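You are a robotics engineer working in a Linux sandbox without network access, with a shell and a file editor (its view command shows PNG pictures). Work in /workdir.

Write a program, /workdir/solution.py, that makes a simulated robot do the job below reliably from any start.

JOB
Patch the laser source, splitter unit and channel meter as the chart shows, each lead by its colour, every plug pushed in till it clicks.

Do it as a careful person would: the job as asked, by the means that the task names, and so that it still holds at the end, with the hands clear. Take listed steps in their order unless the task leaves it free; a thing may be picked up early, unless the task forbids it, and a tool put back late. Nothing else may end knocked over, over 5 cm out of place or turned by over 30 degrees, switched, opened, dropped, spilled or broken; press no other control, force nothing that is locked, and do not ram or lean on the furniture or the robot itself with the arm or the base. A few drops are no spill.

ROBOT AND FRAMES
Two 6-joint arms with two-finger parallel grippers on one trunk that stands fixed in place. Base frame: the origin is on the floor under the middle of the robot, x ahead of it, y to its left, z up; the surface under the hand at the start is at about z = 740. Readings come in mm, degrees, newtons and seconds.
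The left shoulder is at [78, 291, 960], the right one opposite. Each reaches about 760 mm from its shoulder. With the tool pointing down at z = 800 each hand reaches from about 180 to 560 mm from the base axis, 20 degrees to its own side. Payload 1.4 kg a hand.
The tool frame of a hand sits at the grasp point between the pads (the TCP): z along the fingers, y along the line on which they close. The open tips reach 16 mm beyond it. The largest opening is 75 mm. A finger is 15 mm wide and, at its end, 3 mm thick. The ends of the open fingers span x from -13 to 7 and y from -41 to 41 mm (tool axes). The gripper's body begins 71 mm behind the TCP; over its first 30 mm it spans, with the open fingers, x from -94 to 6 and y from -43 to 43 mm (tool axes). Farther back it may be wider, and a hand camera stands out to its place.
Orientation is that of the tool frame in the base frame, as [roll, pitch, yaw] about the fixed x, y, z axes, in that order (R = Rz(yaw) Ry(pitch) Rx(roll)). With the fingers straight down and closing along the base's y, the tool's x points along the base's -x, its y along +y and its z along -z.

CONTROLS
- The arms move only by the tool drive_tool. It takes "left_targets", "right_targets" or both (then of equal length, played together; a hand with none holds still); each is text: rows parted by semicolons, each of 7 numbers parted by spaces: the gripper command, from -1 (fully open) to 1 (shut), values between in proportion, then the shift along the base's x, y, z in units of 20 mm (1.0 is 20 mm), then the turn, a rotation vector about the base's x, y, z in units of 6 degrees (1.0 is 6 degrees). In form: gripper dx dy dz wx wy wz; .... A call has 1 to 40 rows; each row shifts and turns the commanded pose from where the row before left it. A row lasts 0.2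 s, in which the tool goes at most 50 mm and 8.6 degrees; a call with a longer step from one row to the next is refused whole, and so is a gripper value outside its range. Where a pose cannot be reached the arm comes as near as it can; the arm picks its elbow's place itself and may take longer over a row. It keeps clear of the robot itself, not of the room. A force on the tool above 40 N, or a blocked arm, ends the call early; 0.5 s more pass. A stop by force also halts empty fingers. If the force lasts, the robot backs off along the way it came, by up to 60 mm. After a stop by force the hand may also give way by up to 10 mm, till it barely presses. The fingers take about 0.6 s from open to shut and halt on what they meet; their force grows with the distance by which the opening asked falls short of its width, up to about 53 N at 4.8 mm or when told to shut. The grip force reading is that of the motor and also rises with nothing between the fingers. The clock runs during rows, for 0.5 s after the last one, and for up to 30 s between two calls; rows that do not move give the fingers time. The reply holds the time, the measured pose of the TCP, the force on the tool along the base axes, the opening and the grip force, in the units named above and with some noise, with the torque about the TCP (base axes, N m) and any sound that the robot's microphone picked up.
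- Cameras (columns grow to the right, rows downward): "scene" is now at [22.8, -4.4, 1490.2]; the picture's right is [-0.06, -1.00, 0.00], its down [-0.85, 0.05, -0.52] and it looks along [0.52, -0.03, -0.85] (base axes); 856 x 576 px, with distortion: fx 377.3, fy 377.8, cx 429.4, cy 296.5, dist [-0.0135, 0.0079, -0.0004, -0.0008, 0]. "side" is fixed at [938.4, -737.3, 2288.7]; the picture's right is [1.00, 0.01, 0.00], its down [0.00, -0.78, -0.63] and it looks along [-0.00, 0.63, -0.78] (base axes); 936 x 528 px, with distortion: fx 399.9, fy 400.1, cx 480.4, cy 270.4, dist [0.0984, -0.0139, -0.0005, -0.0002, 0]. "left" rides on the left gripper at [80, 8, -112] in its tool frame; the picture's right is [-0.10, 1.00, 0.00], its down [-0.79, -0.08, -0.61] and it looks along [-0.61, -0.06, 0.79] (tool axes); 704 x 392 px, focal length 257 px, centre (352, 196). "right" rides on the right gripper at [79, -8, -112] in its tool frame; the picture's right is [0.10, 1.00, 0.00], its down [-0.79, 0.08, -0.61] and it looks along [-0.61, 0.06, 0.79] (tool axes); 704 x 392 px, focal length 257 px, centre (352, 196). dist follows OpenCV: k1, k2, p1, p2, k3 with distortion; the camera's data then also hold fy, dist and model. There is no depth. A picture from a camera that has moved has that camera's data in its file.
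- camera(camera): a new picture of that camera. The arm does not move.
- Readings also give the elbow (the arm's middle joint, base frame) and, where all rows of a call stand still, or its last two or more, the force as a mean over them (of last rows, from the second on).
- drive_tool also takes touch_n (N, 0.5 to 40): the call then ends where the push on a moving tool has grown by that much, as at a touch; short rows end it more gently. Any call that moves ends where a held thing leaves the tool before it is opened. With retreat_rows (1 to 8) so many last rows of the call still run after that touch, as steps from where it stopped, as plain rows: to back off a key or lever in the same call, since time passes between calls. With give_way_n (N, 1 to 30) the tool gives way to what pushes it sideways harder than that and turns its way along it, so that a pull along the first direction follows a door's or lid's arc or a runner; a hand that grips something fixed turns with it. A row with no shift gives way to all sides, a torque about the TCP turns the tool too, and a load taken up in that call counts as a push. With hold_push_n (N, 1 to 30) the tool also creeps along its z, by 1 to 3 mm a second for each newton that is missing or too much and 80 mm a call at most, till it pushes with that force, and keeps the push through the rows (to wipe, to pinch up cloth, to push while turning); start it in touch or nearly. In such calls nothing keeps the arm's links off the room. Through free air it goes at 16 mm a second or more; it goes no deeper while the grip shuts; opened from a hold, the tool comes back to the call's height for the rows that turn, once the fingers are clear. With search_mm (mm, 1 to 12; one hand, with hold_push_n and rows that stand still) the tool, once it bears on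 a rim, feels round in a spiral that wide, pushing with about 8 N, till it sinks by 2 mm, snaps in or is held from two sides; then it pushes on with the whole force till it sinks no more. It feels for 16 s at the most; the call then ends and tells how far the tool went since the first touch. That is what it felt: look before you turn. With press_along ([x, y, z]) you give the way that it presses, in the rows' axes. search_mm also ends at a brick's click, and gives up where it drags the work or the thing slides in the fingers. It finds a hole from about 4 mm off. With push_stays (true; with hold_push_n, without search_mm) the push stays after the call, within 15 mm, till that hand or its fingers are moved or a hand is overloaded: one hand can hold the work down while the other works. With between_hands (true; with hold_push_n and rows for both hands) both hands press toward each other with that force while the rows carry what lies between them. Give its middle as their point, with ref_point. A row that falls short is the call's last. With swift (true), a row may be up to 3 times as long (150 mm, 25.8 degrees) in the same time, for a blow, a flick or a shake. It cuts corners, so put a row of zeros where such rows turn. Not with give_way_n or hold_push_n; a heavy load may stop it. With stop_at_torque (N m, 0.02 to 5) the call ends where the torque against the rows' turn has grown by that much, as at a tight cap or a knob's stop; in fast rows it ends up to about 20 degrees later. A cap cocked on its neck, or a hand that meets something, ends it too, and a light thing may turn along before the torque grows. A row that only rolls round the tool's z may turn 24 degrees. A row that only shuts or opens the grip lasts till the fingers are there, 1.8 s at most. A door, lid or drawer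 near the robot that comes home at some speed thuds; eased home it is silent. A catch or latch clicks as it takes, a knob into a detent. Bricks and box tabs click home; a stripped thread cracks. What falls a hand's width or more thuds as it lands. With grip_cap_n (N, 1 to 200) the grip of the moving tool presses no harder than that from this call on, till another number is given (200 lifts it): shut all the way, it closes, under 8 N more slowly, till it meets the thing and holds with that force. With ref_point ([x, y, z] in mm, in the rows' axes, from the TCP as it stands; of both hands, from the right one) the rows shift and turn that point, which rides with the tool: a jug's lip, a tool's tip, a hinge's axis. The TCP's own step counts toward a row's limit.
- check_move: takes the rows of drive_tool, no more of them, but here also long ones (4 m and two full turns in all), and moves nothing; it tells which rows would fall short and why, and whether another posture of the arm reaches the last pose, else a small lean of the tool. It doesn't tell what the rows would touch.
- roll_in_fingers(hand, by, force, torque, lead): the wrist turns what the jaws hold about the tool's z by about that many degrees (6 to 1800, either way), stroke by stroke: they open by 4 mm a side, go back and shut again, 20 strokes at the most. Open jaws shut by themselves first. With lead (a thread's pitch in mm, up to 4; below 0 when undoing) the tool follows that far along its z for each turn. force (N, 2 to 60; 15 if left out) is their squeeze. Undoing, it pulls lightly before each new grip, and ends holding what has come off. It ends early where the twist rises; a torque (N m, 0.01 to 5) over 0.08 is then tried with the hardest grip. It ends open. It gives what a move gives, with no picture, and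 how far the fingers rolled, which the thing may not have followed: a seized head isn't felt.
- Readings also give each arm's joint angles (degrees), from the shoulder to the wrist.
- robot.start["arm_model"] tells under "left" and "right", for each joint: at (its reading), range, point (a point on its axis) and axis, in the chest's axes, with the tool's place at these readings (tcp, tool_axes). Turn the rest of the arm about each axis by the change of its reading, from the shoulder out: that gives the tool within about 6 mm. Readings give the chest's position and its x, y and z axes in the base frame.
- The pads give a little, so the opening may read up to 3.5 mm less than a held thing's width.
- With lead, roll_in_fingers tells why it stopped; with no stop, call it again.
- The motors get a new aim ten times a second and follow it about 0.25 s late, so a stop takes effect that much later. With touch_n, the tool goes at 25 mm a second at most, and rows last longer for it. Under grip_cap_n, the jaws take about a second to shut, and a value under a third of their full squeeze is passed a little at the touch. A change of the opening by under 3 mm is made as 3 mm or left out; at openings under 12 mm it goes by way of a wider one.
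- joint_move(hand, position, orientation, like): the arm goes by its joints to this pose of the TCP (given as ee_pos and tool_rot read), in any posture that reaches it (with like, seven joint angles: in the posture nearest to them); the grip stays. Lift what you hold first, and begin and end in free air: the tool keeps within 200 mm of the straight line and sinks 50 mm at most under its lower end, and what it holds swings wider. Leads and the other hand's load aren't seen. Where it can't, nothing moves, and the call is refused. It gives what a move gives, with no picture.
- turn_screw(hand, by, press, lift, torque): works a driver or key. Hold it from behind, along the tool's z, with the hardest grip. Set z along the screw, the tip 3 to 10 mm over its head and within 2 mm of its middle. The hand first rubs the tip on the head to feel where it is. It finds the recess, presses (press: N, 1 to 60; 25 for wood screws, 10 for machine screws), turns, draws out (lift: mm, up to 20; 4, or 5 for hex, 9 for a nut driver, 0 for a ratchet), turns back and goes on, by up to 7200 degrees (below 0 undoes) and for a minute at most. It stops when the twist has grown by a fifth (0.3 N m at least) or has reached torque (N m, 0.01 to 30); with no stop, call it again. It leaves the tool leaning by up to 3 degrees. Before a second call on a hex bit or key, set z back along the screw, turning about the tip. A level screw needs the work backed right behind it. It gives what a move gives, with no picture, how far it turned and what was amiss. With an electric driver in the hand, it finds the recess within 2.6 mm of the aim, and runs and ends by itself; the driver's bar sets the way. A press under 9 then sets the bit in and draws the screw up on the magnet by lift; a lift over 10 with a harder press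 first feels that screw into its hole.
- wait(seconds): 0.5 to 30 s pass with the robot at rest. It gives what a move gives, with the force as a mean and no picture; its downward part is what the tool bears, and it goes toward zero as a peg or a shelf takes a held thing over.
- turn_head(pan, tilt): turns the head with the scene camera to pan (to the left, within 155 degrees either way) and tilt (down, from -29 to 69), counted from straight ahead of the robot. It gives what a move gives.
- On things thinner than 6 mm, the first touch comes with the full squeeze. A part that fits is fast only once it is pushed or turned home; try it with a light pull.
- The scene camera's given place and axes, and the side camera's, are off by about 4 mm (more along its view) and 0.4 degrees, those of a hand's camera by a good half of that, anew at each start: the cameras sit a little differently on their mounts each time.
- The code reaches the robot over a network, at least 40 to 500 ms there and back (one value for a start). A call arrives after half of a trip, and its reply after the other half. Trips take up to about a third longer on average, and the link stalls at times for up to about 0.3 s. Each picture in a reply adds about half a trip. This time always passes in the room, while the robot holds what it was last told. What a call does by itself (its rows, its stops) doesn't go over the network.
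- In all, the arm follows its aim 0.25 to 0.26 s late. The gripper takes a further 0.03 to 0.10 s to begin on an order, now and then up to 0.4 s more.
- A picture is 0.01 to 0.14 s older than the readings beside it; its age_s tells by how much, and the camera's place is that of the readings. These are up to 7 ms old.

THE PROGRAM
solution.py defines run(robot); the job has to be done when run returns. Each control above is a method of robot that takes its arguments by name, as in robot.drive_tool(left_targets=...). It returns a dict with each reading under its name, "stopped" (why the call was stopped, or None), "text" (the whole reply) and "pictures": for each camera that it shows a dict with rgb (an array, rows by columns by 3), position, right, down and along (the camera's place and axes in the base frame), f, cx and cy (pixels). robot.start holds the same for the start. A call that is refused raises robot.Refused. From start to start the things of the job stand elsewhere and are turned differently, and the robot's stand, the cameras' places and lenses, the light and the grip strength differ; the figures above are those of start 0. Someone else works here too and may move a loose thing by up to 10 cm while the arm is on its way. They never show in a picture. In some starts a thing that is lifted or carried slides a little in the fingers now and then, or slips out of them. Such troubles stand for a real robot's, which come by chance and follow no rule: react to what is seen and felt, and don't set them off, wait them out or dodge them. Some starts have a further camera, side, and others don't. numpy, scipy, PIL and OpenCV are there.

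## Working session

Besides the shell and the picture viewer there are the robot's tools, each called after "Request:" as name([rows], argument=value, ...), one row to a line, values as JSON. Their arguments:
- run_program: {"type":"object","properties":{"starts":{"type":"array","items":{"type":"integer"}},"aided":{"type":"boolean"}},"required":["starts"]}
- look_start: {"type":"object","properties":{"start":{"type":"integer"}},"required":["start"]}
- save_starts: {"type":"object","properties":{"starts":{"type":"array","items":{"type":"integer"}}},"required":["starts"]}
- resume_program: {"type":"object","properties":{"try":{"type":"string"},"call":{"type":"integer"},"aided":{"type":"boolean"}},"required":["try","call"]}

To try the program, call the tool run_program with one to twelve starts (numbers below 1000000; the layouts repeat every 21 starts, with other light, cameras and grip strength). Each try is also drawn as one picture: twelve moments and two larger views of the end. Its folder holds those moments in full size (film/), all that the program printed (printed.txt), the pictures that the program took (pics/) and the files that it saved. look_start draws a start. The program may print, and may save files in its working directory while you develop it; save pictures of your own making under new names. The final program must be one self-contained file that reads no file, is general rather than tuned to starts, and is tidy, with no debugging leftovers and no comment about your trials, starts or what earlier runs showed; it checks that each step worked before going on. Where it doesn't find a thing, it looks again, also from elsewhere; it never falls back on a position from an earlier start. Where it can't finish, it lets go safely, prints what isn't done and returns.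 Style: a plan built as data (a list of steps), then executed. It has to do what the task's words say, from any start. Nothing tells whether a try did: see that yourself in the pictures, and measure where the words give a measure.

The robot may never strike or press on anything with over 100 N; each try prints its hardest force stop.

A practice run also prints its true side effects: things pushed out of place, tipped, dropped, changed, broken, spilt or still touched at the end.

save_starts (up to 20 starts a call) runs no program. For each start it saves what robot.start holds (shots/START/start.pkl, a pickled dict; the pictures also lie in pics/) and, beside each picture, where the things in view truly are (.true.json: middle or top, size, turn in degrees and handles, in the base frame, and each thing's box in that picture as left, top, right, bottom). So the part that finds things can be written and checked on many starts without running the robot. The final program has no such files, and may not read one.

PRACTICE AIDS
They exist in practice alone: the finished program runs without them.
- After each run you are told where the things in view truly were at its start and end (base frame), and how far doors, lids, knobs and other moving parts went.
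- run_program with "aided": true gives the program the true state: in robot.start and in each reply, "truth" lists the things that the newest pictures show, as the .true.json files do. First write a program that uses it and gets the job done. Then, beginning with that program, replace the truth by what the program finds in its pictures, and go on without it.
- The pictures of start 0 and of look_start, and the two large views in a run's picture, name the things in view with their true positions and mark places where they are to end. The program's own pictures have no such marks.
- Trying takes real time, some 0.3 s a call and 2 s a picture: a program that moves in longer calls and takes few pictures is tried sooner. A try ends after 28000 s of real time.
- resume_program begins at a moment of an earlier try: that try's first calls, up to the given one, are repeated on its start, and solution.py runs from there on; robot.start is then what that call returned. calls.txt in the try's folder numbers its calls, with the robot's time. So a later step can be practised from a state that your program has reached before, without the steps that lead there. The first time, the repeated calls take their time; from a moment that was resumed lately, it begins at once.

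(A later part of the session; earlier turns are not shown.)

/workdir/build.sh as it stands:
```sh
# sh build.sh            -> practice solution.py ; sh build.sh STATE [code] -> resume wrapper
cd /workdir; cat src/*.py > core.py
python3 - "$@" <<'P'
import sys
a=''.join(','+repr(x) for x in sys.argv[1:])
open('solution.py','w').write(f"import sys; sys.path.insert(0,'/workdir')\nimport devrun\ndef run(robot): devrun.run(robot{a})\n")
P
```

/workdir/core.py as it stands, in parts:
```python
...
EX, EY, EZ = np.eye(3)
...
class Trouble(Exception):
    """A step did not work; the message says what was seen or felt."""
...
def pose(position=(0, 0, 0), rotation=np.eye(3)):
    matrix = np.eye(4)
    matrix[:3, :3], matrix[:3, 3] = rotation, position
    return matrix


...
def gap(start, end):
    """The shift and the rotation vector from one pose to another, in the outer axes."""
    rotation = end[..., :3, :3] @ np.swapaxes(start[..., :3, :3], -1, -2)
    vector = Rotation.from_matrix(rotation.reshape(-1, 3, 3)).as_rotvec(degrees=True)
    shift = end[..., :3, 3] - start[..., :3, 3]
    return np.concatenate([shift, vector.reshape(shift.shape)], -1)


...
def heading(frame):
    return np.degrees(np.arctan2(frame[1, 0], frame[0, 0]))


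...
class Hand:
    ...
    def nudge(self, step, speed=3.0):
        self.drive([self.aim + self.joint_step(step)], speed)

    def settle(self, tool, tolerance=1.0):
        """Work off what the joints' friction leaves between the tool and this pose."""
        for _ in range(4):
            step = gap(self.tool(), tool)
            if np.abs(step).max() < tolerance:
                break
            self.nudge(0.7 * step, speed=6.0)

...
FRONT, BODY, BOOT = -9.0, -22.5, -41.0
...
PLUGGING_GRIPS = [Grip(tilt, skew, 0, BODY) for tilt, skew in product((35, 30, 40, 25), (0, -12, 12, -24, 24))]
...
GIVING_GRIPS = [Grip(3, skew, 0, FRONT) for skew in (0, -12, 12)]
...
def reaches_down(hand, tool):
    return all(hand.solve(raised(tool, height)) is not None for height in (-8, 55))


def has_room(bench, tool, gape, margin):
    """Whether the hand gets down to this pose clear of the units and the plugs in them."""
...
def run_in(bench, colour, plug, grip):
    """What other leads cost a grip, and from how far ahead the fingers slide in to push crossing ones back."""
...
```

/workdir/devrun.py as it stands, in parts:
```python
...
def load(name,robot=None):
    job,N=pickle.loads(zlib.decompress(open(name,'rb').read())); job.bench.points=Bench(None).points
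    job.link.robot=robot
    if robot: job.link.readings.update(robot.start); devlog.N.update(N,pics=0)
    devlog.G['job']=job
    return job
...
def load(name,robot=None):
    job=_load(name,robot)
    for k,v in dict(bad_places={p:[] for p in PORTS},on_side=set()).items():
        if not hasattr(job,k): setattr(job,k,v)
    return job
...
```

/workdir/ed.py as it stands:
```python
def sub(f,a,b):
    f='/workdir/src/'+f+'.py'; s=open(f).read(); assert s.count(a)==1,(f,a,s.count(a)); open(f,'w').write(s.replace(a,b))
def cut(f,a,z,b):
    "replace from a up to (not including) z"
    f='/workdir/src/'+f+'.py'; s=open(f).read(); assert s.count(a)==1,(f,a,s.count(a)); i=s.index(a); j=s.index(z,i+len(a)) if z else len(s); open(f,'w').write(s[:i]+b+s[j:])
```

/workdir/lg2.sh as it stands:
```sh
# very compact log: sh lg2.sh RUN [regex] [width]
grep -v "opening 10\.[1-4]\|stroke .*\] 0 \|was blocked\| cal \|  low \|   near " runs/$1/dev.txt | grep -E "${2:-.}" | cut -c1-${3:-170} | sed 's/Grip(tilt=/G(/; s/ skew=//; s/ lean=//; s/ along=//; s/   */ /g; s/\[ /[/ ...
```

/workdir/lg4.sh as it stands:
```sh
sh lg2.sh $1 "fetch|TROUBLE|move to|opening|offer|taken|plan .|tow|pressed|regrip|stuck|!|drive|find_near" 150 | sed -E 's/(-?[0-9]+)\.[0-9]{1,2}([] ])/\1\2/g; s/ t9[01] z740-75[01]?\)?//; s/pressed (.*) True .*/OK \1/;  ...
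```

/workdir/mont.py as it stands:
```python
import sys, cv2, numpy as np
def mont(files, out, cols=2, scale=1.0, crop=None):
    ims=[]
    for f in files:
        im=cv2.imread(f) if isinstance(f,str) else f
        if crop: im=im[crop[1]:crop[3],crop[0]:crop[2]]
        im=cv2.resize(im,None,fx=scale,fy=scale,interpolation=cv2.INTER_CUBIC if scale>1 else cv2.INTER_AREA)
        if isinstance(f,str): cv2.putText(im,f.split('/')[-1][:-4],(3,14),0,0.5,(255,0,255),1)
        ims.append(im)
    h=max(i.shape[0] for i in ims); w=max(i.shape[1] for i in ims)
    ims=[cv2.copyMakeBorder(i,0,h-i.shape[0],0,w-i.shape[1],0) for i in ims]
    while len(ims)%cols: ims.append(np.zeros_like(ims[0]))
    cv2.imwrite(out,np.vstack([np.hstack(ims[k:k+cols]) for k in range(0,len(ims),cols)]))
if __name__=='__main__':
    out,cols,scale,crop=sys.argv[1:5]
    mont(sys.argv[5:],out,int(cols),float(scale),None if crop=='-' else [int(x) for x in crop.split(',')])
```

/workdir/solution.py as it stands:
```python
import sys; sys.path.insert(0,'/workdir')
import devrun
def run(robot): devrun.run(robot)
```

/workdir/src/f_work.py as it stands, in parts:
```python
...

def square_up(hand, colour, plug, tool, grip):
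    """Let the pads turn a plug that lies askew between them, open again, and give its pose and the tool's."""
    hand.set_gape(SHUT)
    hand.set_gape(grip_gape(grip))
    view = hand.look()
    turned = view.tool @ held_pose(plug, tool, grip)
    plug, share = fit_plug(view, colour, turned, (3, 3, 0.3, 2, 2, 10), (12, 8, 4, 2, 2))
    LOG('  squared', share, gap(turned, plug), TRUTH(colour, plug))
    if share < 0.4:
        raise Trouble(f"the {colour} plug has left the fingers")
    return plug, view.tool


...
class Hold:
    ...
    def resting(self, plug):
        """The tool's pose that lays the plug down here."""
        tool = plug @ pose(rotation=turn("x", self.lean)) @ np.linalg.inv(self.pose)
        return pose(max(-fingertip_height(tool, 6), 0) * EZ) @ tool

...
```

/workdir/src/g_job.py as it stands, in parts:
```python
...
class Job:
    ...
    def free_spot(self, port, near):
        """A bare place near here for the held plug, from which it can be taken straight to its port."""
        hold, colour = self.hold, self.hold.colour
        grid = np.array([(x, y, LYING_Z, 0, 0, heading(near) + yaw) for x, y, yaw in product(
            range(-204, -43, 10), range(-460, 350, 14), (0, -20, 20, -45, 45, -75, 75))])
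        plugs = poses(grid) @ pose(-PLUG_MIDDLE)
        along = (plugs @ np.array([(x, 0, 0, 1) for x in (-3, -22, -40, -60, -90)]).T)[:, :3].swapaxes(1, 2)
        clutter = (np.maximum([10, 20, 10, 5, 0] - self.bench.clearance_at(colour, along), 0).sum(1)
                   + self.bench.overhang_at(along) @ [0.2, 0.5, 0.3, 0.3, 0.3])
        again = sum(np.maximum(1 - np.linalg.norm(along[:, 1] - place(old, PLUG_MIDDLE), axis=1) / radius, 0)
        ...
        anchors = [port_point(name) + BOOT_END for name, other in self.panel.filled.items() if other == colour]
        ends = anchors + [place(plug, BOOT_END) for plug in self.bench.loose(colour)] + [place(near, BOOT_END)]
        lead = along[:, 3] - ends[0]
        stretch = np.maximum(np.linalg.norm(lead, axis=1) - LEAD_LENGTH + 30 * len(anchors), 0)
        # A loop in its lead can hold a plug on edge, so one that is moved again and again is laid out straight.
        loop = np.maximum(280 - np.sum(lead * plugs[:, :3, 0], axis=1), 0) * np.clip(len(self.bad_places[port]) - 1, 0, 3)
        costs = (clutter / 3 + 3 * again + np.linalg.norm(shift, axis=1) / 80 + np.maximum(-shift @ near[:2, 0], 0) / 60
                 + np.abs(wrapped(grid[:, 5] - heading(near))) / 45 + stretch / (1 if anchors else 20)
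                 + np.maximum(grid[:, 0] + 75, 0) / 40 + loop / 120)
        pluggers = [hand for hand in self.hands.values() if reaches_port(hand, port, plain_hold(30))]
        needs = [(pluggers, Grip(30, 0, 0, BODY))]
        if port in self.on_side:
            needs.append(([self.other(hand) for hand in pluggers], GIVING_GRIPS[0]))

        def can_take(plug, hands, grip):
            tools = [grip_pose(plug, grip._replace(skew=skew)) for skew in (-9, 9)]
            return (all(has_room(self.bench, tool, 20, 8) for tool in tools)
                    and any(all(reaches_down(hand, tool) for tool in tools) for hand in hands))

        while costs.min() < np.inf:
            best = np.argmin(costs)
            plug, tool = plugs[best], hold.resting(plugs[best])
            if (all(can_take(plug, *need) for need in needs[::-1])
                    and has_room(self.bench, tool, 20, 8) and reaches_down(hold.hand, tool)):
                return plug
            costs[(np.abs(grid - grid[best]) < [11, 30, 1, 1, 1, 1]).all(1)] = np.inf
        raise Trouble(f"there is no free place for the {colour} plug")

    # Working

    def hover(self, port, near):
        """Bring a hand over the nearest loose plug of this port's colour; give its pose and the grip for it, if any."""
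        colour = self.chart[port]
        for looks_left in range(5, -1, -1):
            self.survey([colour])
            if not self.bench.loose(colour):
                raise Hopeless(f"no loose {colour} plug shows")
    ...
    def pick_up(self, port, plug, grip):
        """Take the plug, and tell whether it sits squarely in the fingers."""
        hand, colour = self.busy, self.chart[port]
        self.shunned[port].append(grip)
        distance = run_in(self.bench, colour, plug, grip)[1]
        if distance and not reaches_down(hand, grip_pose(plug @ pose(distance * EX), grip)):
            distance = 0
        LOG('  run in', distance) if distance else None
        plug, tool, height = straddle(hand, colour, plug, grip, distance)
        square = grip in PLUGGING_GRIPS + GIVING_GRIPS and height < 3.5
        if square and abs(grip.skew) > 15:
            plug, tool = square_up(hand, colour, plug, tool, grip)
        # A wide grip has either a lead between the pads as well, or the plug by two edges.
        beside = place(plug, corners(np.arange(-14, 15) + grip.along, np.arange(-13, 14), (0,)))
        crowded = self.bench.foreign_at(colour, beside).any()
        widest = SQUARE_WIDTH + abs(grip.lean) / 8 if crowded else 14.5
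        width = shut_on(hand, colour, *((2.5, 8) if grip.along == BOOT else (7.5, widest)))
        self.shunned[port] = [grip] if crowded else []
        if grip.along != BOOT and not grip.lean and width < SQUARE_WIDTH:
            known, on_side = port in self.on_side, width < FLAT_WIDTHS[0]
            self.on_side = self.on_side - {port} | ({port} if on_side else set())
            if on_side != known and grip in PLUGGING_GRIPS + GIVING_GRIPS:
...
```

View /workdir/v/a.png

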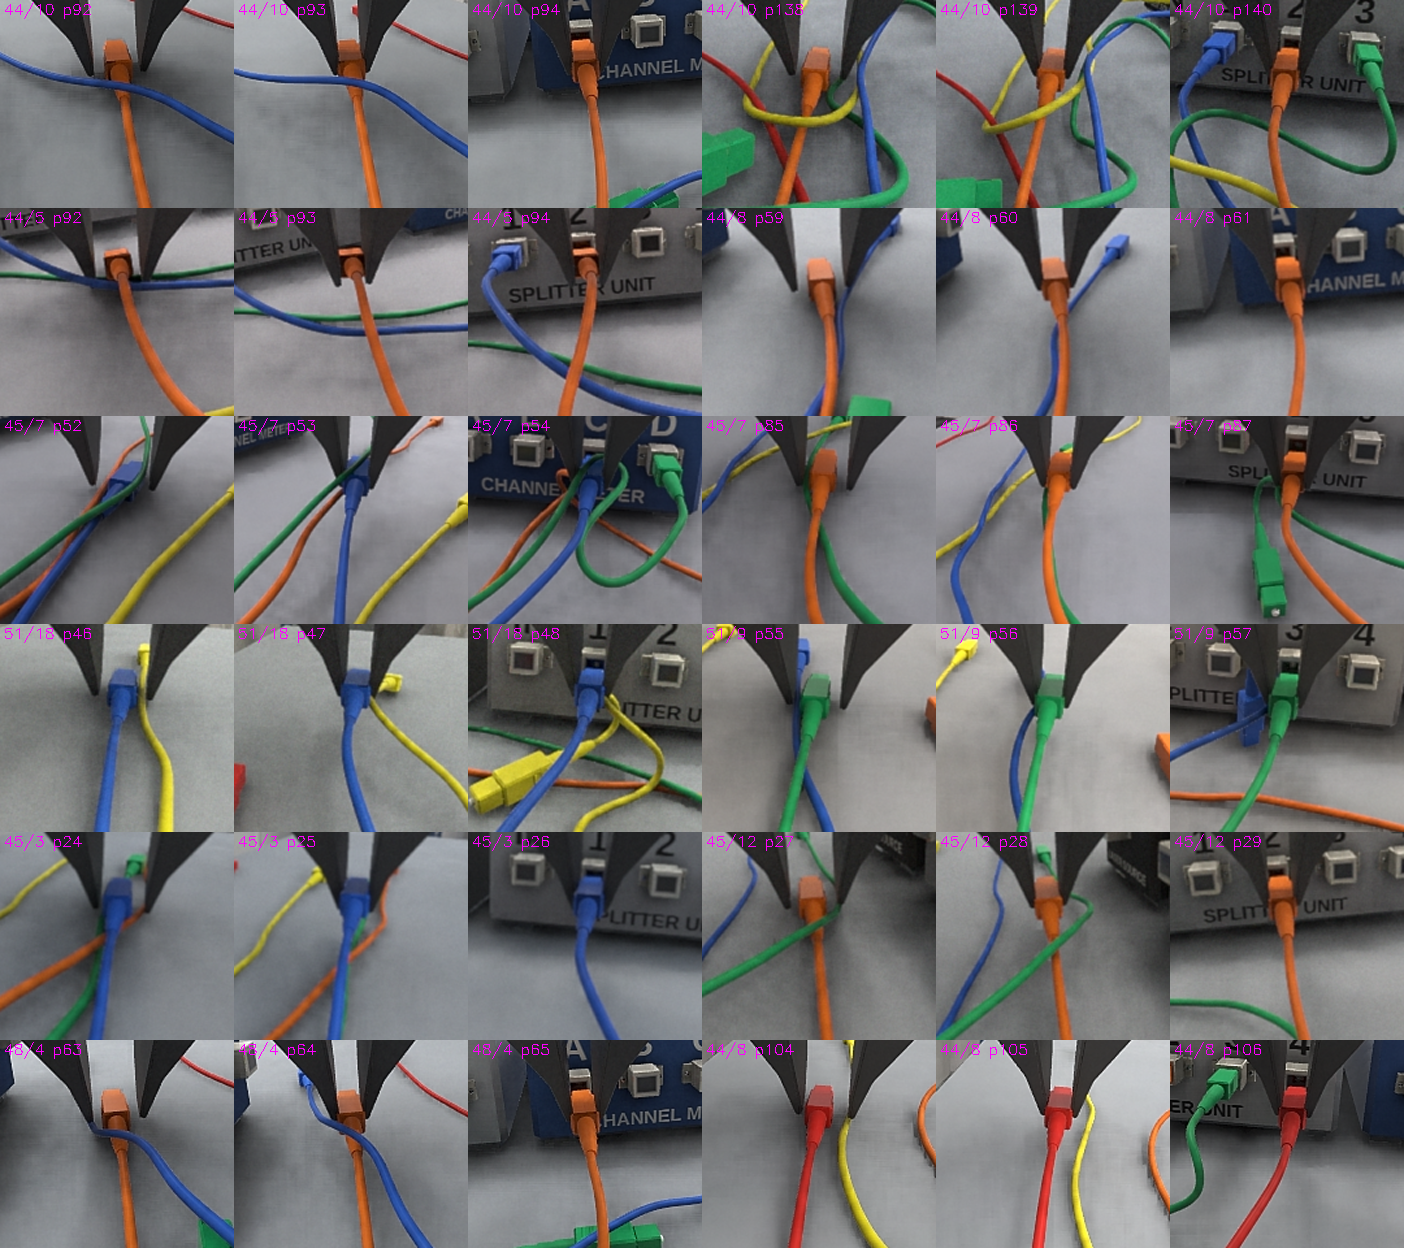

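```bash
cd /workdir && for r in runs/04[458]_* runs/051_*; do grep TROUBLE $r/dev.txt | sed -E 's/^\[[^]]*\] *//; s/^TROUBLE[23]? [A-Za-z0-9_]+ //; s/(red|green|blue|yellow|orange|left|right)/X/g; s/[0-9]+(\.[0-9]+)?/N/g; s/port [A-Z]+/port N/' | cut -c1-90 | sort -u | sed "s|^|$(basename $r) |"; done | awk '{r=$1; $1=""; c[$0]++; l[$0]=l[$0]" "substr(r,2,2)"/"substr(r,10)} END{for(k in c) print c[k],k," ::",l[k]}' | sort -rn; cat runs/051_start15/printed.txt | head -20
```

```text
18  the X plug lies on its narrow side  ::  44/10 44/13 44/5 44/8 45/11 45/3 45/7 48/14 48/4 48/6 48/7 51/1 51/14 51/15 51/16 51/18 51/19 51/9
5  the X plug lies on its broad side  ::  44/10 44/5 48/7 51/1 51/15
5  the X arm stopped: X hand out of reach, approached as far as the arm can  ::  44/13 45/7 48/11 51/1 51/18
4  the grip on the X plug is N mm wide  ::  44/10 44/13 44/5 45/7
4  the fingers do not come down beside the X plug  ::  44/10 45/7 51/15 51/18
3  the X plug is not where it was seen  ::  48/14 51/18 51/9
3  the X arm stopped: stopped in row N (X hand): the arm was blocked; the commanded pose is n  ::  48/4 48/9 51/14
3  no hand can take the X plug where it lies  ::  45/11 45/7 51/9
2  there is no free place for the X plug  ::  51/15 51/18
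2  the X plug does not find the mouth of port N  ::  44/5 51/18
1  the chart cannot be read  ::  45/20
1  the X plug is not under the fingers  ::  51/18
1  the X plug has slipped in the fingers  ::  45/12
1  the X hand has no room to tow the X lead  ::  45/11
1  the X arm stopped: stopped in row N (X hand): the force on the tool passed its limit at N  ::  51/14
1  no loose X plug shows  ::  48/14
1  a taut lead holds the X plug back  ::  51/18
port B: the fingers do not come down beside the red plug
port B: the red plug lies on its narrow side
port D: the green plug lies on its narrow side
port D: there is no free place for the green plug
port D: there is no free place for the green plug
port D: the green plug lies on its broad side
port OUT: the yellow plug lies on its narrow side
All ten plugs are home.
```

```bash
cd /workdir && sh lg2.sh 045_start12 . 150 | grep -B8 -A8 slipped; echo; sh lg2.sh 051_start14 . 200 | grep -B10 -A6 "arm stopped" | cut -c1-210; echo; sh lg2.sh 051_start15 . 150 | grep -B7 -A9 "no free place" | head -30
```

```text
[269 p 78 399] pressed 1 True [9.63 0.95 0.68] T(488 163 782 y0 t90 z777-787)
[273 p 79 408] fetch yellow OUT [-138.52 333.57 4.8] 85 left G(35,0,0,-22.5) 0.1 T(364 432 745 y85 t90 z740-750)
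[282 p 81 418] touch share 0.98 miss [3.34 -0.11 -1.13] [-139.53 327.59 4.76] False T(364 432 745 y85 t90 z740-750)
[289 p 82 426] touch share 0.95 miss [-2.97 -0.02 -1.11] [-139.79 330.7 4.44] False T(364 432 745 y85 t90 z740-750)
[292 p 83 430] hold 0.74 [-0.78 -1.22 3.3] 10.1 T(359 430 770 y84 t90 z765-775)
[300 p 84 442] hold 0.69 [-0.25 0.7 0.1] 10.1 T(479 291 792 y1 t92 z786-798)
[316 p 90 458] enter [0. 0.] [-1.12 5.52 -0.35] [1.43 5.44 -6.23] T(486 290 775 y0 t134 z752-799)
[321 p 91 466] hold 0.37 [-0.49 9.26 -15.53] 10.1 T(474 287 783 y0 t135 z759-806)
[321 p 91 466] TROUBLE OUT the yellow plug has slipped in the fingers
[323 p 91 470] move to [-76. 156.09 4.9] 0.27 0.0
[331 p 91 480] laid T(422 283 760 y0 t131 z738-783)
[336 p 92 487] fetch yellow OUT [-58.36 165.81 5.17] 3 left G(35,0,0,-22.5) 0.1 T(419 289 745 y3 t97 z737-754)
[345 p 94 498] touch share 0.95 miss [-0.2 1.91 -0.1] [-58.24 165.78 7.47] True T(419 289 745 y3 t97 z737-754)
[348 p 95 502] hold 0.73 [-0.68 2.84 -5.94] 10.1 T(414 290 769 y3 t96 z761-776)
[354 p 96 509] hold 0.66 [-0.48 0.11 -8.08] 10.1 T(463 286 779 y0 t96 z770-787)
[368 p101 524] enter [0. 0.] [1.23 -0.4 0.2] [1.61 -0.56 0.1] T(477 285 784 y0 t88 z778-790)
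[375 p102 532] hold 0.77 [-0.13 -0.23 2.42] 10.1 T(468 286 783 y0 t88 z777-789)

[223 p 59 376] fetch orange 2 [-97.2 89.21 4.68] 99 right G(35,0,0,-22.5) 0.1 T(363 186 745 y99 t90 z740-750)
[232 p 61 388] touch share 1.01 miss [1. -0.7 0.59] [-97.48 88.14 6.01] True T(363 186 745 y99 t90 z740-750)
[235 p 62 393] hold 0.87 [0.1 -0.05 1.17] 10.2 T(361 184 767 y100 t90 z762-772)
[241 p 63 404] hold 0.78 [0.22 0.29 0.01] 10.2 T(415 125 783 y0 t91 z778-788)
[253 p 67 418] enter [0. 0.] [1.33 0.2 -0.25] [4.23 0.18 -0.27] T(433 125 782 y0 t91 z776-787)
[256 p 67 428] stroke 17 [10.82 -0.65 -0.2] 1 T(438 125 782 y0 t91 z776-787)
[257 p 67 432] stroke 21 [10.19 -0.11 -0.17] 1 T(438 125 782 y0 t91 z777-787)
[257 p 67 432] pressed 2 True [10.19 -0.11 -0.17] T(438 125 782 y0 t91 z777-787)
[263 p 68 448] fetch blue 1 [-121.04 128.69 4.97] 97 left G(20,180,0,-41.0) 2.9 T(338 228 745 y96 t90 z740-750)
[272 p 70 460] touch share 0.92 miss [1.02 1.94 -0.38] [-120.61 129.89 4.32] True T(338 228 745 y96 t90 z740-750)
[273 p 70 462] TROUBLE 1 the left arm stopped: stopped in row 1 (left hand): the force on the tool passed its limit at 40 N (the readings are from after the stop); the commanded pose is now the mea
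[276 p 70 468] renew left [0.1 0.1 -0.9 0.5 -0.2 0.2] [-0.1 0.1 -0.1 0.1 -0. -0.1]
[278 p 71 470] fetch blue 1 [-117.44 128.43 4.39] 96 left G(35,180,0,-22.5) 5.8 T(340 229 745 y95 t90 z740-750)
[285 p 73 480] touch share 1.0 miss [-0.06 -0.98 2.29] [-118.07 129.56 4.32] True T(340 229 745 y95 t90 z740-750)
[286 p 73 483] move to [-69.66 131.47 4.9] 76.05 -0.0
[296 p 73 498] laid T(380 230 745 y75 t90 z740-750)
[299 p 74 506] fetch blue 1 [-68.83 131.08 4.78] 75 left G(35,0,0,-22.5) 0.1 T(380 230 745 y75 t90 z740-750)

[549 p119 697] fetch green D [-93.47 -275.04 4.11] -89 right G(35,12,0,-22.5) 1.1 T(411 -172 746 y-71 t90 z740-751)
[557 p121 705] touch share 0.88 miss [-1.77 -0.88 0.67] [-93.79 -278.03 5.25] True T(411 -172 746 y-71 t90 z740-751)
[558 p121 707] opening 9.0
[558 p121 707] TROUBLE D the green plug lies on its narrow side
[563 p122 718] fetch green D [-95.69 -275.21 4.34] -84 right G(35,180,0,-22.5) 0.1 T(407 -174 746 y-48 t90 z740-751
[572 p124 726] touch share 1.0 miss [-0.96 -1.07 0.38] [-95.75 -272.9 4.45] True T(407 -174 746 y-48 t90 z740-751)
[573 p124 728] opening 9.0
[573 p124 728] TROUBLE D there is no free place for the green plug
[573 p124 728] TROUBLE2 D there is no free place for the green plug
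[580 p124 758] laid T(408 -174 746 y-58 t90 z740-751)
[583 p125 761] fetch green D [-95.57 -275.19 4.33] -85 right G(35,180,0,-22.5) 0.1 T(408 -174 746 y-58 t90 z740-751
[591 p127 768] touch share 1.0 miss [-0.37 -0.18 0.71] [-96.31 -273.82 4.61] True T(408 -174 746 y-58 t90 z740-751)
[592 p127 770] opening 9.0
[592 p127 770] move to [-180.27 -135.64 4.9] -40.28 -0.0
[601 p127 787] laid T(304 -47 747 y146 t90 z740-755)
[604 p128 795] fetch green D [-179.89 -138.99 5.65] -34 left G(3,0,0,-9.0) 2.4 T(303 -48 747 y146 t90 z740-755)
[608 p129 805] fetch green D [-180.19 -138.98 5.46] -34 left G(3,0,0,-9.0) 0.1 T(303 -48 747 y146 t90 z740-755)
[617 p131 813] touch share 0.95 miss [1.29 0.41 0.63] [-180.44 -138.27 8.76] False T(303 -48 747 y146 t90 z740-755)
```

```bash
cd /workdir && sh lg4.sh 051_start18 | cut -c1-130 | sed -n '90,200p' | grep -v find_near | head -70; python3 off.py 051_start18 254,257,261,262,300,400 2 1.0
```

```text
1194 p277 TROUBLE OUT the yellow plug is not where it was seen
1260 p301 TROUBLE OUT the yellow plug is not where it was seen
1326 p325 TROUBLE OUT the yellow plug is not where it was seen
1392 p349 TROUBLE OUT the yellow plug is not where it was seen
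1458 p373 TROUBLE OUT the yellow plug is not where it was seen
1525 p397 TROUBLE OUT the yellow plug is not where it was seen
1592 p421 TROUBLE OUT the yellow plug is not where it was seen
1659 p445 TROUBLE OUT the yellow plug is not where it was seen
1722 p468 TROUBLE OUT the yellow plug is not where it was seen
1741 p474 plan OUT(-135,-14)
1799 p495 TROUBLE OUT the yellow plug is not where it was seen
1866 p519 TROUBLE OUT the yellow plug is not where it was seen
1879 p523 fetch yellow OUT [-22 133 4] 65 left G(3,0,-17,-22.5) 6 T(438 151 782 y0 t90 z777-787)
1925 p538 TROUBLE OUT the yellow plug is not where it was seen
1998 p562 TROUBLE OUT the yellow plug is not where it was seen
2071 p586 TROUBLE OUT the yellow plug is not where it was seen
2144 p610 TROUBLE OUT the yellow plug is not where it was seen
```

View /workdir/v/a.png

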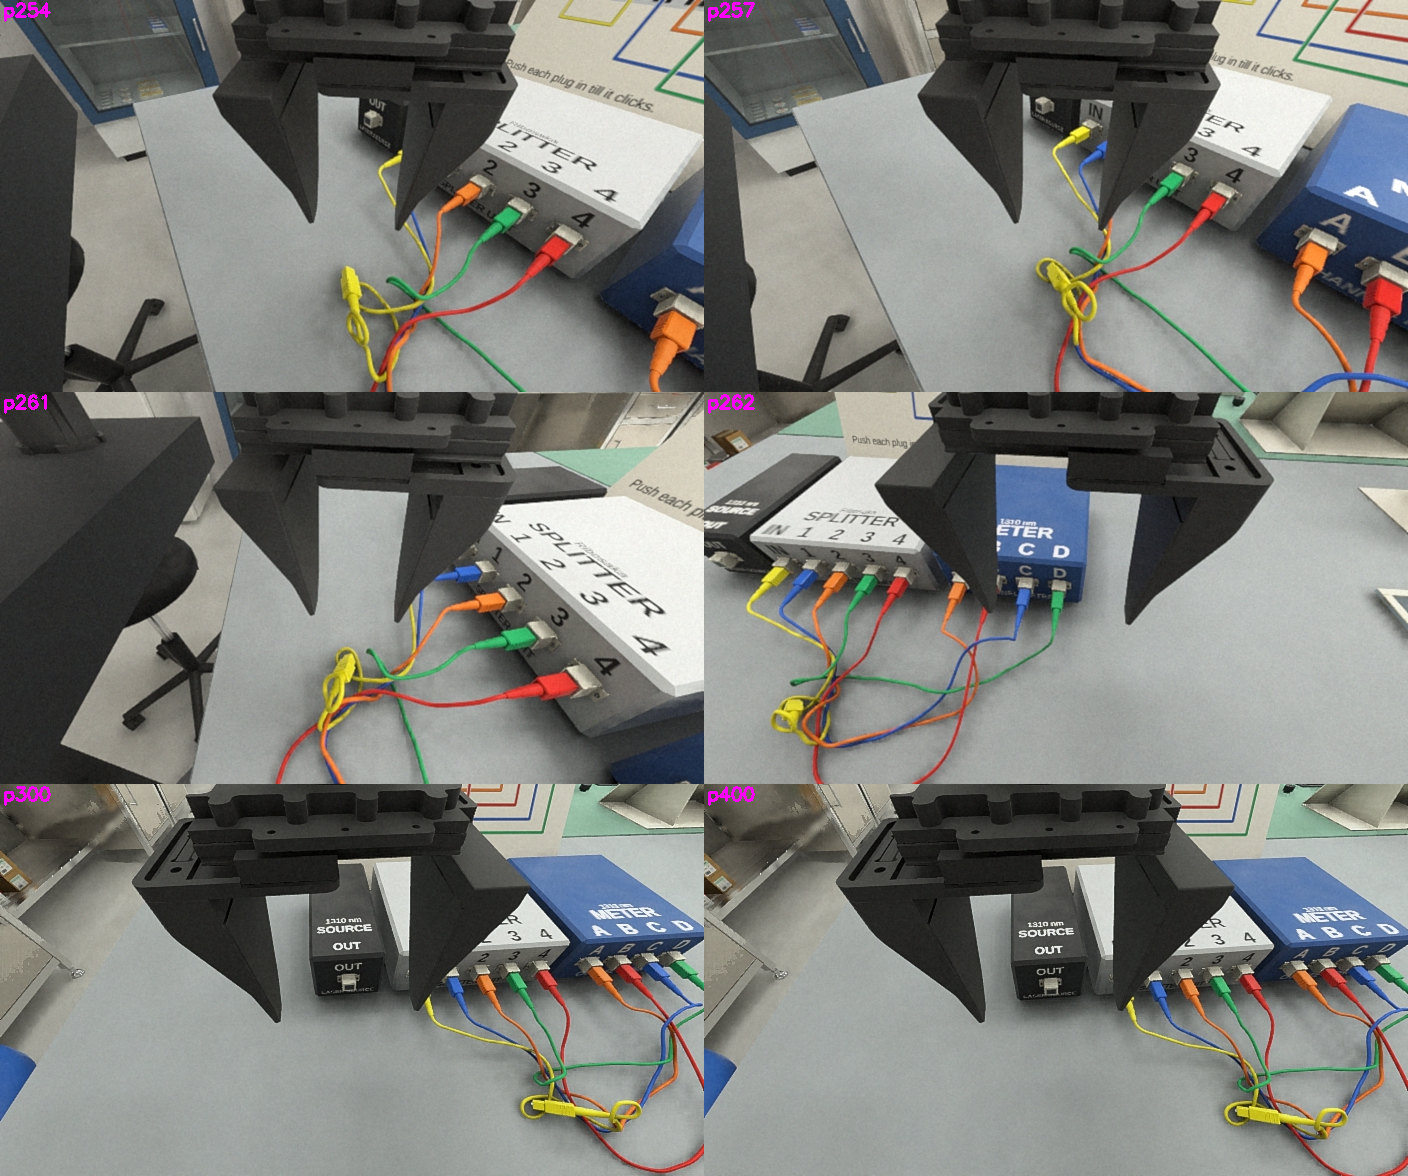

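```bash
cd /workdir && rm -rf src_bak5 && cp -r src src_bak5 && cat > e1.py <<'E'
from ed import *
# shallow grip
sub('src/g_job.py','''        distance = run_in(self.bench, colour, plug, grip)[1]
''','''        leads, distance = run_in(self.bench, colour, plug, grip)
''')
sub('src/g_job.py','''        square = grip in PLUGGING_GRIPS + GIVING_GRIPS and height < 3.5
''','''        square = grip in PLUGGING_GRIPS + GIVING_GRIPS and height < 3.5
        # Fingertips that shut on the bench would pinch a lead beside the plug and take it along.
        if leads > 3.5 and grip.along != BOOT and not grip.lean and len(self.bad_places[port]) < 4:
            tool, square = lift_tips(hand, tool, np.clip(4.5 - height, 1.5, 4)), False
''')
sub('src/f_work.py','''def square_up(''','''def lift_tips(hand, tool, height):
    """Raise the fingertips, which rest on the bench at this pose, by this little; give the new pose."""
    hand.nudge([0, 0, height + 4, 0, 0, 0])
    hand.settle(pose(height * EZ) @ tool, 0.8)
    LOG('  lifted', height, gap(tool, hand.tool()))
    return hand.tool()


def square_up(''')
# soft needs
cut('src/g_job.py','''        while costs.min() < np.inf:
            best = np.argmin(costs)''','''    # Working''','''        least, spot = np.inf, None
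        while costs.min() < least:
            best = np.argmin(costs)
            plug, tool = plugs[best], hold.resting(plugs[best])
            if has_room(self.bench, tool, 20, 8) and reaches_down(hold.hand, tool):
                cost = costs[best] + 8 * sum(not can_take(plug, *need) for need in needs)
                if cost < least:
                    least, spot = cost, plug
            costs[(np.abs(grid - grid[best]) < [11, 30, 1, 1, 1, 1]).all(1)] = np.inf
        if spot is None:
            raise Trouble(f"there is no free place for the {colour} plug")
        return spot

''')
sub('src/g_job.py',"loop / 120)","loop / 80)")
sub('src/g_job.py','"""A bare place near here for the held plug, from which it can be taken straight to its port."""','"""A bare place near here for the held plug, best one from which it can be taken straight to its port."""')
E
python3 e1.py && cat ed.py && sh build.sh && cat > t_map.py <<'E'
import devrun,sys
from off import *
job=devrun.load(sys.argv[1]); b=job.bench
col={-1:(60,60,60),0:(200,200,200),1:(0,0,255),2:(0,128,255),3:(0,255,255),4:(0,180,0),5:(255,80,0)}
im=np.zeros(b.SHAPE+(3,),np.uint8)
for k,c in col.items(): im[b.map==k]=c
x0,x1,y0,y1=[int(v) for v in sys.argv[2].split(',')]
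crop=im[x0+400:x1+400,y0+700:y1+700][::-1,::-1]
cv2.imwrite('v/a.png',cv2.resize(crop,None,fx=3,fy=3,interpolation=cv2.INTER_NEAREST))
print({c:[(p[:2,3].round(),round(heading(p))) for p in v] for c,v in b.sighted.items()})
E
python3 t_map.py runs/051_start9/st_507.pkl -230,40,-200,200
```

```text
Traceback (most recent call last):
  File "/workdir/e1.py", line 3, in <module>
    sub('src/g_job.py','''        distance = run_in(self.bench, colour, plug, grip)[1]
    ~~~^^^^^^^^^^^^^^^^^^^^^^^^^^^^^^^^^^^^^^^^^^^^^^^^^^^^^^^^^^^^^^^^^^^^^^^^^^^^^^^
  File "/workdir/ed.py", line 2, in sub
    f='/workdir/src/'+f+'.py'; s=open(f).read(); assert s.count(a)==1,(f,a,s.count(a)); open(f,'w').write(s.replace(a,b))
                                 ~~~~^^^
FileNotFoundError: [Errno 2] No such file or directory: '/workdir/src/src/g_job.py.py'
python3.13: can't open file '/workdir/t_map.py': [Errno 2] No such file or directory
```

View /workdir/v/a.png

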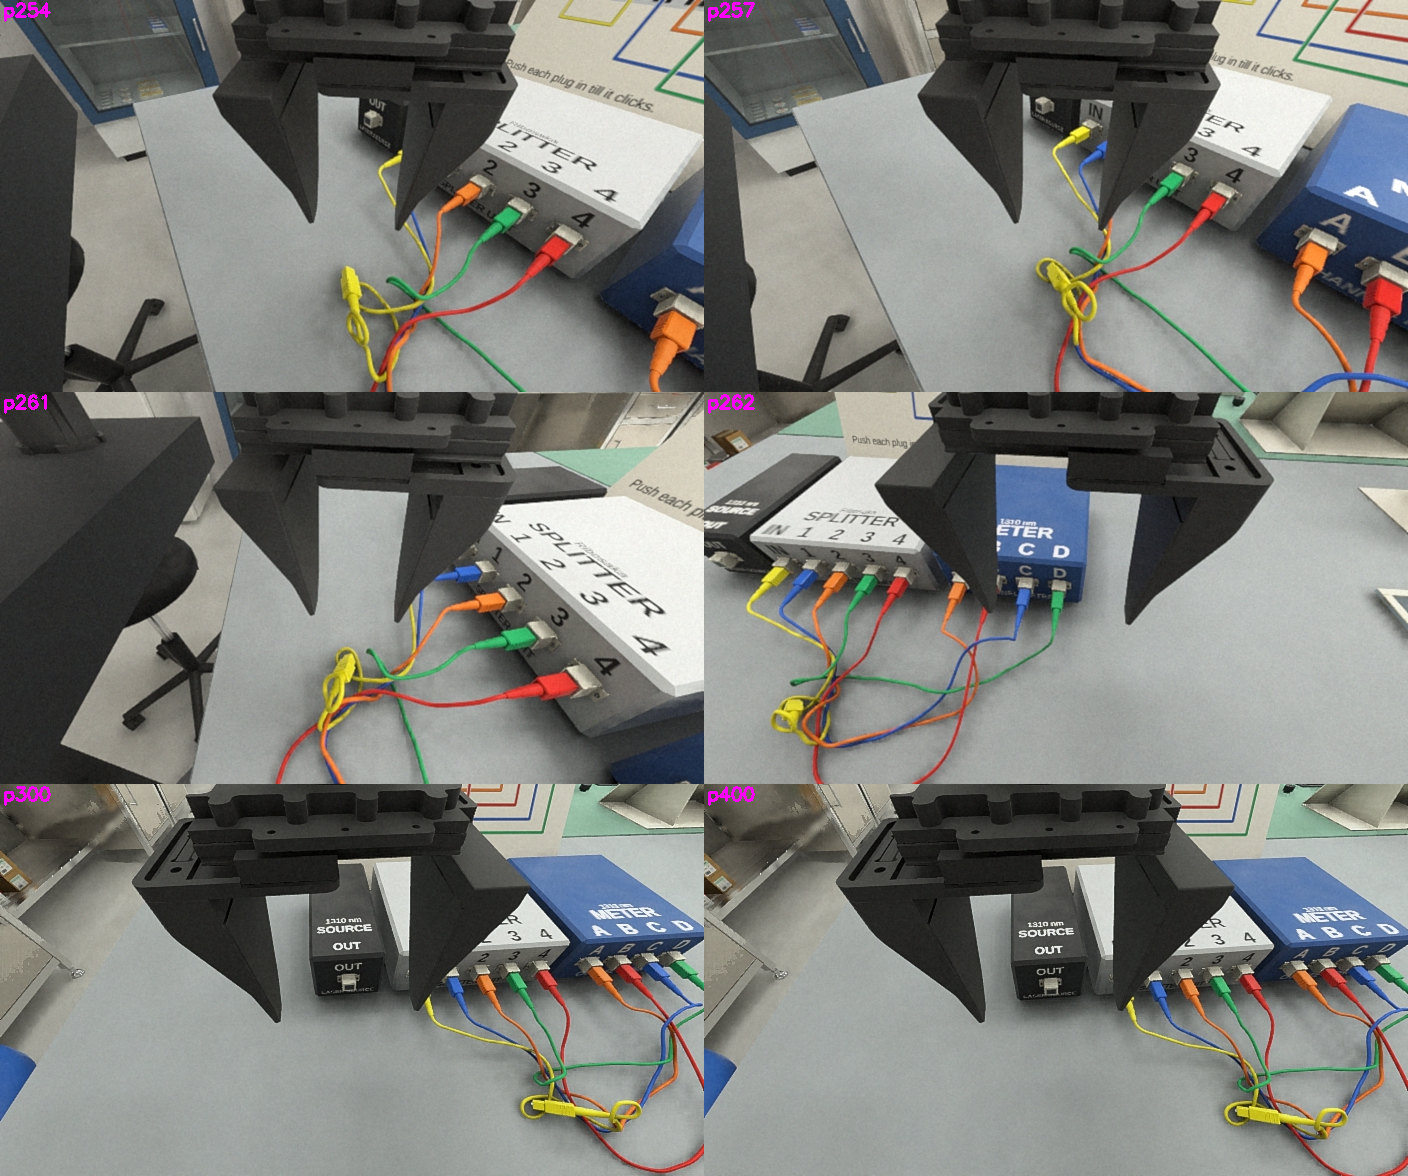

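```bash
cd /workdir && sed -i "s|'src/\([a-z_]*\)\.py'|'\1'|g" e1.py && python3 e1.py && sh build.sh && cat > t_map.py <<'E'
import devrun,sys
from off import *
job=devrun.load(sys.argv[1]); b=job.bench
col={-1:(60,60,60),0:(200,200,200),1:(0,0,255),2:(0,128,255),3:(0,255,255),4:(0,180,0),5:(255,80,0)}
im=np.zeros(b.SHAPE+(3,),np.uint8)
for k,c in col.items(): im[b.map==k]=c
x0,x1,y0,y1=[int(v) for v in sys.argv[2].split(',')]
crop=im[x0+400:x1+400,y0+700:y1+700][::-1,::-1]
cv2.imwrite('v/a.png',cv2.resize(crop,None,fx=2,fy=2,interpolation=cv2.INTER_NEAREST))
print({c:[(p[:2,3].round(),round(heading(p))) for p in v] for c,v in b.sighted.items()})
E
python3 t_map.py runs/051_start9/st_507.pkl -230,40,-200,200 && echo done
```

```text
{'red': [(array([-116., -412.]), -86), (array([-116., -410.]), -86)], 'orange': [], 'yellow': [(array([-220., -229.]), -96), (array([-166.,  279.]), 84)], 'green': [], 'blue': [(array([ 1., -7.]), -49)]}
done
```

View /workdir/v/a.png

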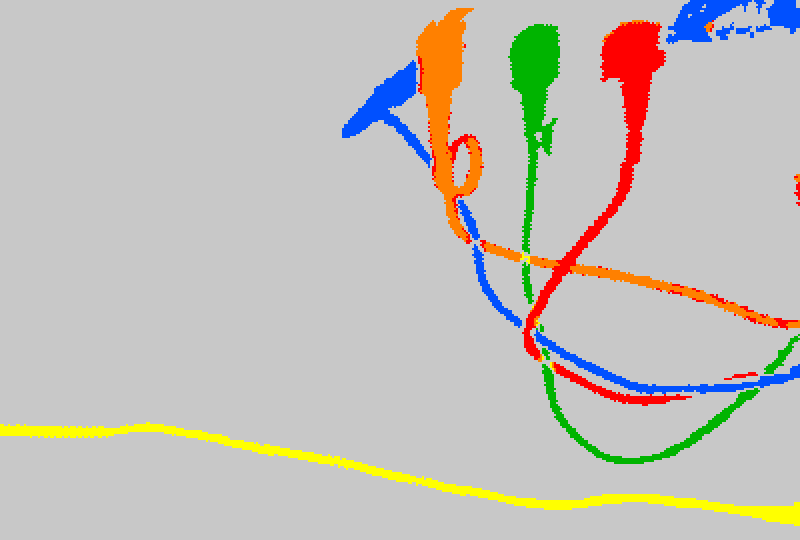

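```bash
cd /workdir && cat devlog.py | head -60; cat build.sh final.sh
```

```text
import pickle,numpy as np,time,types
np.set_printoptions(precision=2,suppress=True,linewidth=200)
_f=None; N=dict(calls=0,pics=0,t=0)
def LOG(*a):
    global _f
    _f=_f or open('dev.txt','w')
    print(f"[{N['calls']:4d} p{N['pics']:3d} {N['t']:5.0f}]",*[round(float(x),2) if isinstance(x,(float,np.floating)) else x for x in a],file=_f,flush=True)
V=[]
def hook(g):
    Link,Hand=g['Link'],g['Hand']; call=Link.call; look=Hand.look
    def c(self,control,**a):
        N['calls']+=1; r=call(self,control,**a); N['t']=self.readings.get('time',0); N['pics']+=control=='camera'
        for l in r.get('text','').splitlines():
            if l.startswith('heard') and 'snap' not in l: LOG('   !',l)
        return r
    def l(self,loaded=False):
        v=look(self,loaded); t=self.link.readings.get('truth')
        V.append(dict(n=N['pics'],hand=self.name,camera=v.camera.copy(),tool=v.tool.copy(),placed=v.placed,white=self.white,opening=self.read('opening'),filled=dict(self.panel.filled),truth=t,joints=v.joints))
        return v
    drive=Hand.drive; D=[]
    def d(self,route,speed=30.0,rest=0):
        try: return drive(self,route,speed,rest)
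        finally:
            if not D: D.append(open('drv.txt','w'))
            q=self.joints(); T=self.chain.forward(np.array([self.aim,q]))
            print(N['calls'],self.name[0],speed,'q',q.round(1),'aim-q',(self.aim-q).round(2),'at',self.tool()[:3,3].round(1),'lag',(T[0,:3,3]-T[1,:3,3]).round(1),'F',self.read('ft_force'),file=D[0],flush=True)
    Link.call=c; Hand.look=l; Hand.drive=d
    if 'Job' in g:
        init=g['Job'].__init__
        def i(self,r): init(self,r); G['job']=self
        g['Job'].__init__=i
def SAVE(job):
    pickle.dump(V,open('views.pkl','wb')); LOG('home',len(job.home),'missing',[p for p in job.chart if p not in job.home],'cpu',time.process_time())
G={}
def TRUTH(colour,p):
    j=G.get('job')
    if j is None: return ''
    t=j.link.readings.get('truth',[]); t=t.get('things',[]) if isinstance(t,dict) else t
    c=(p@[-26.5,0,0,1])[:3]+j.panel_guess
    t=[x for x in t if x['name']==colour+' test plug']
    if not t: return ''
    x=min(t,key=lambda x:np.linalg.norm(x['centre']-c))
    return 'T(%d %d %d y%d t%d z%d-%d)'%(*x['centre'],(x['yaw']+270)%360-180,x['tilt'],*x['foot_top_z'])
# sh build.sh            -> practice solution.py ; sh build.sh STATE [code] -> resume wrapper
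cd /workdir; cat src/*.py > core.py
python3 - "$@" <<'P'
import sys
a=''.join(','+repr(x) for x in sys.argv[1:])
open('solution.py','w').write(f"import sys; sys.path.insert(0,'/workdir')\nimport devrun\ndef run(robot): devrun.run(robot{a})\n")
P
# self-contained solution.py without the practice hooks
cd /workdir; cat src/*.py | grep -v "^ *LOG(" > solution.py; grep -n "LOG\|TRUTH\|SAVE" solution.py; python3 -c "import ast;ast.parse(open('solution.py').read())"
```

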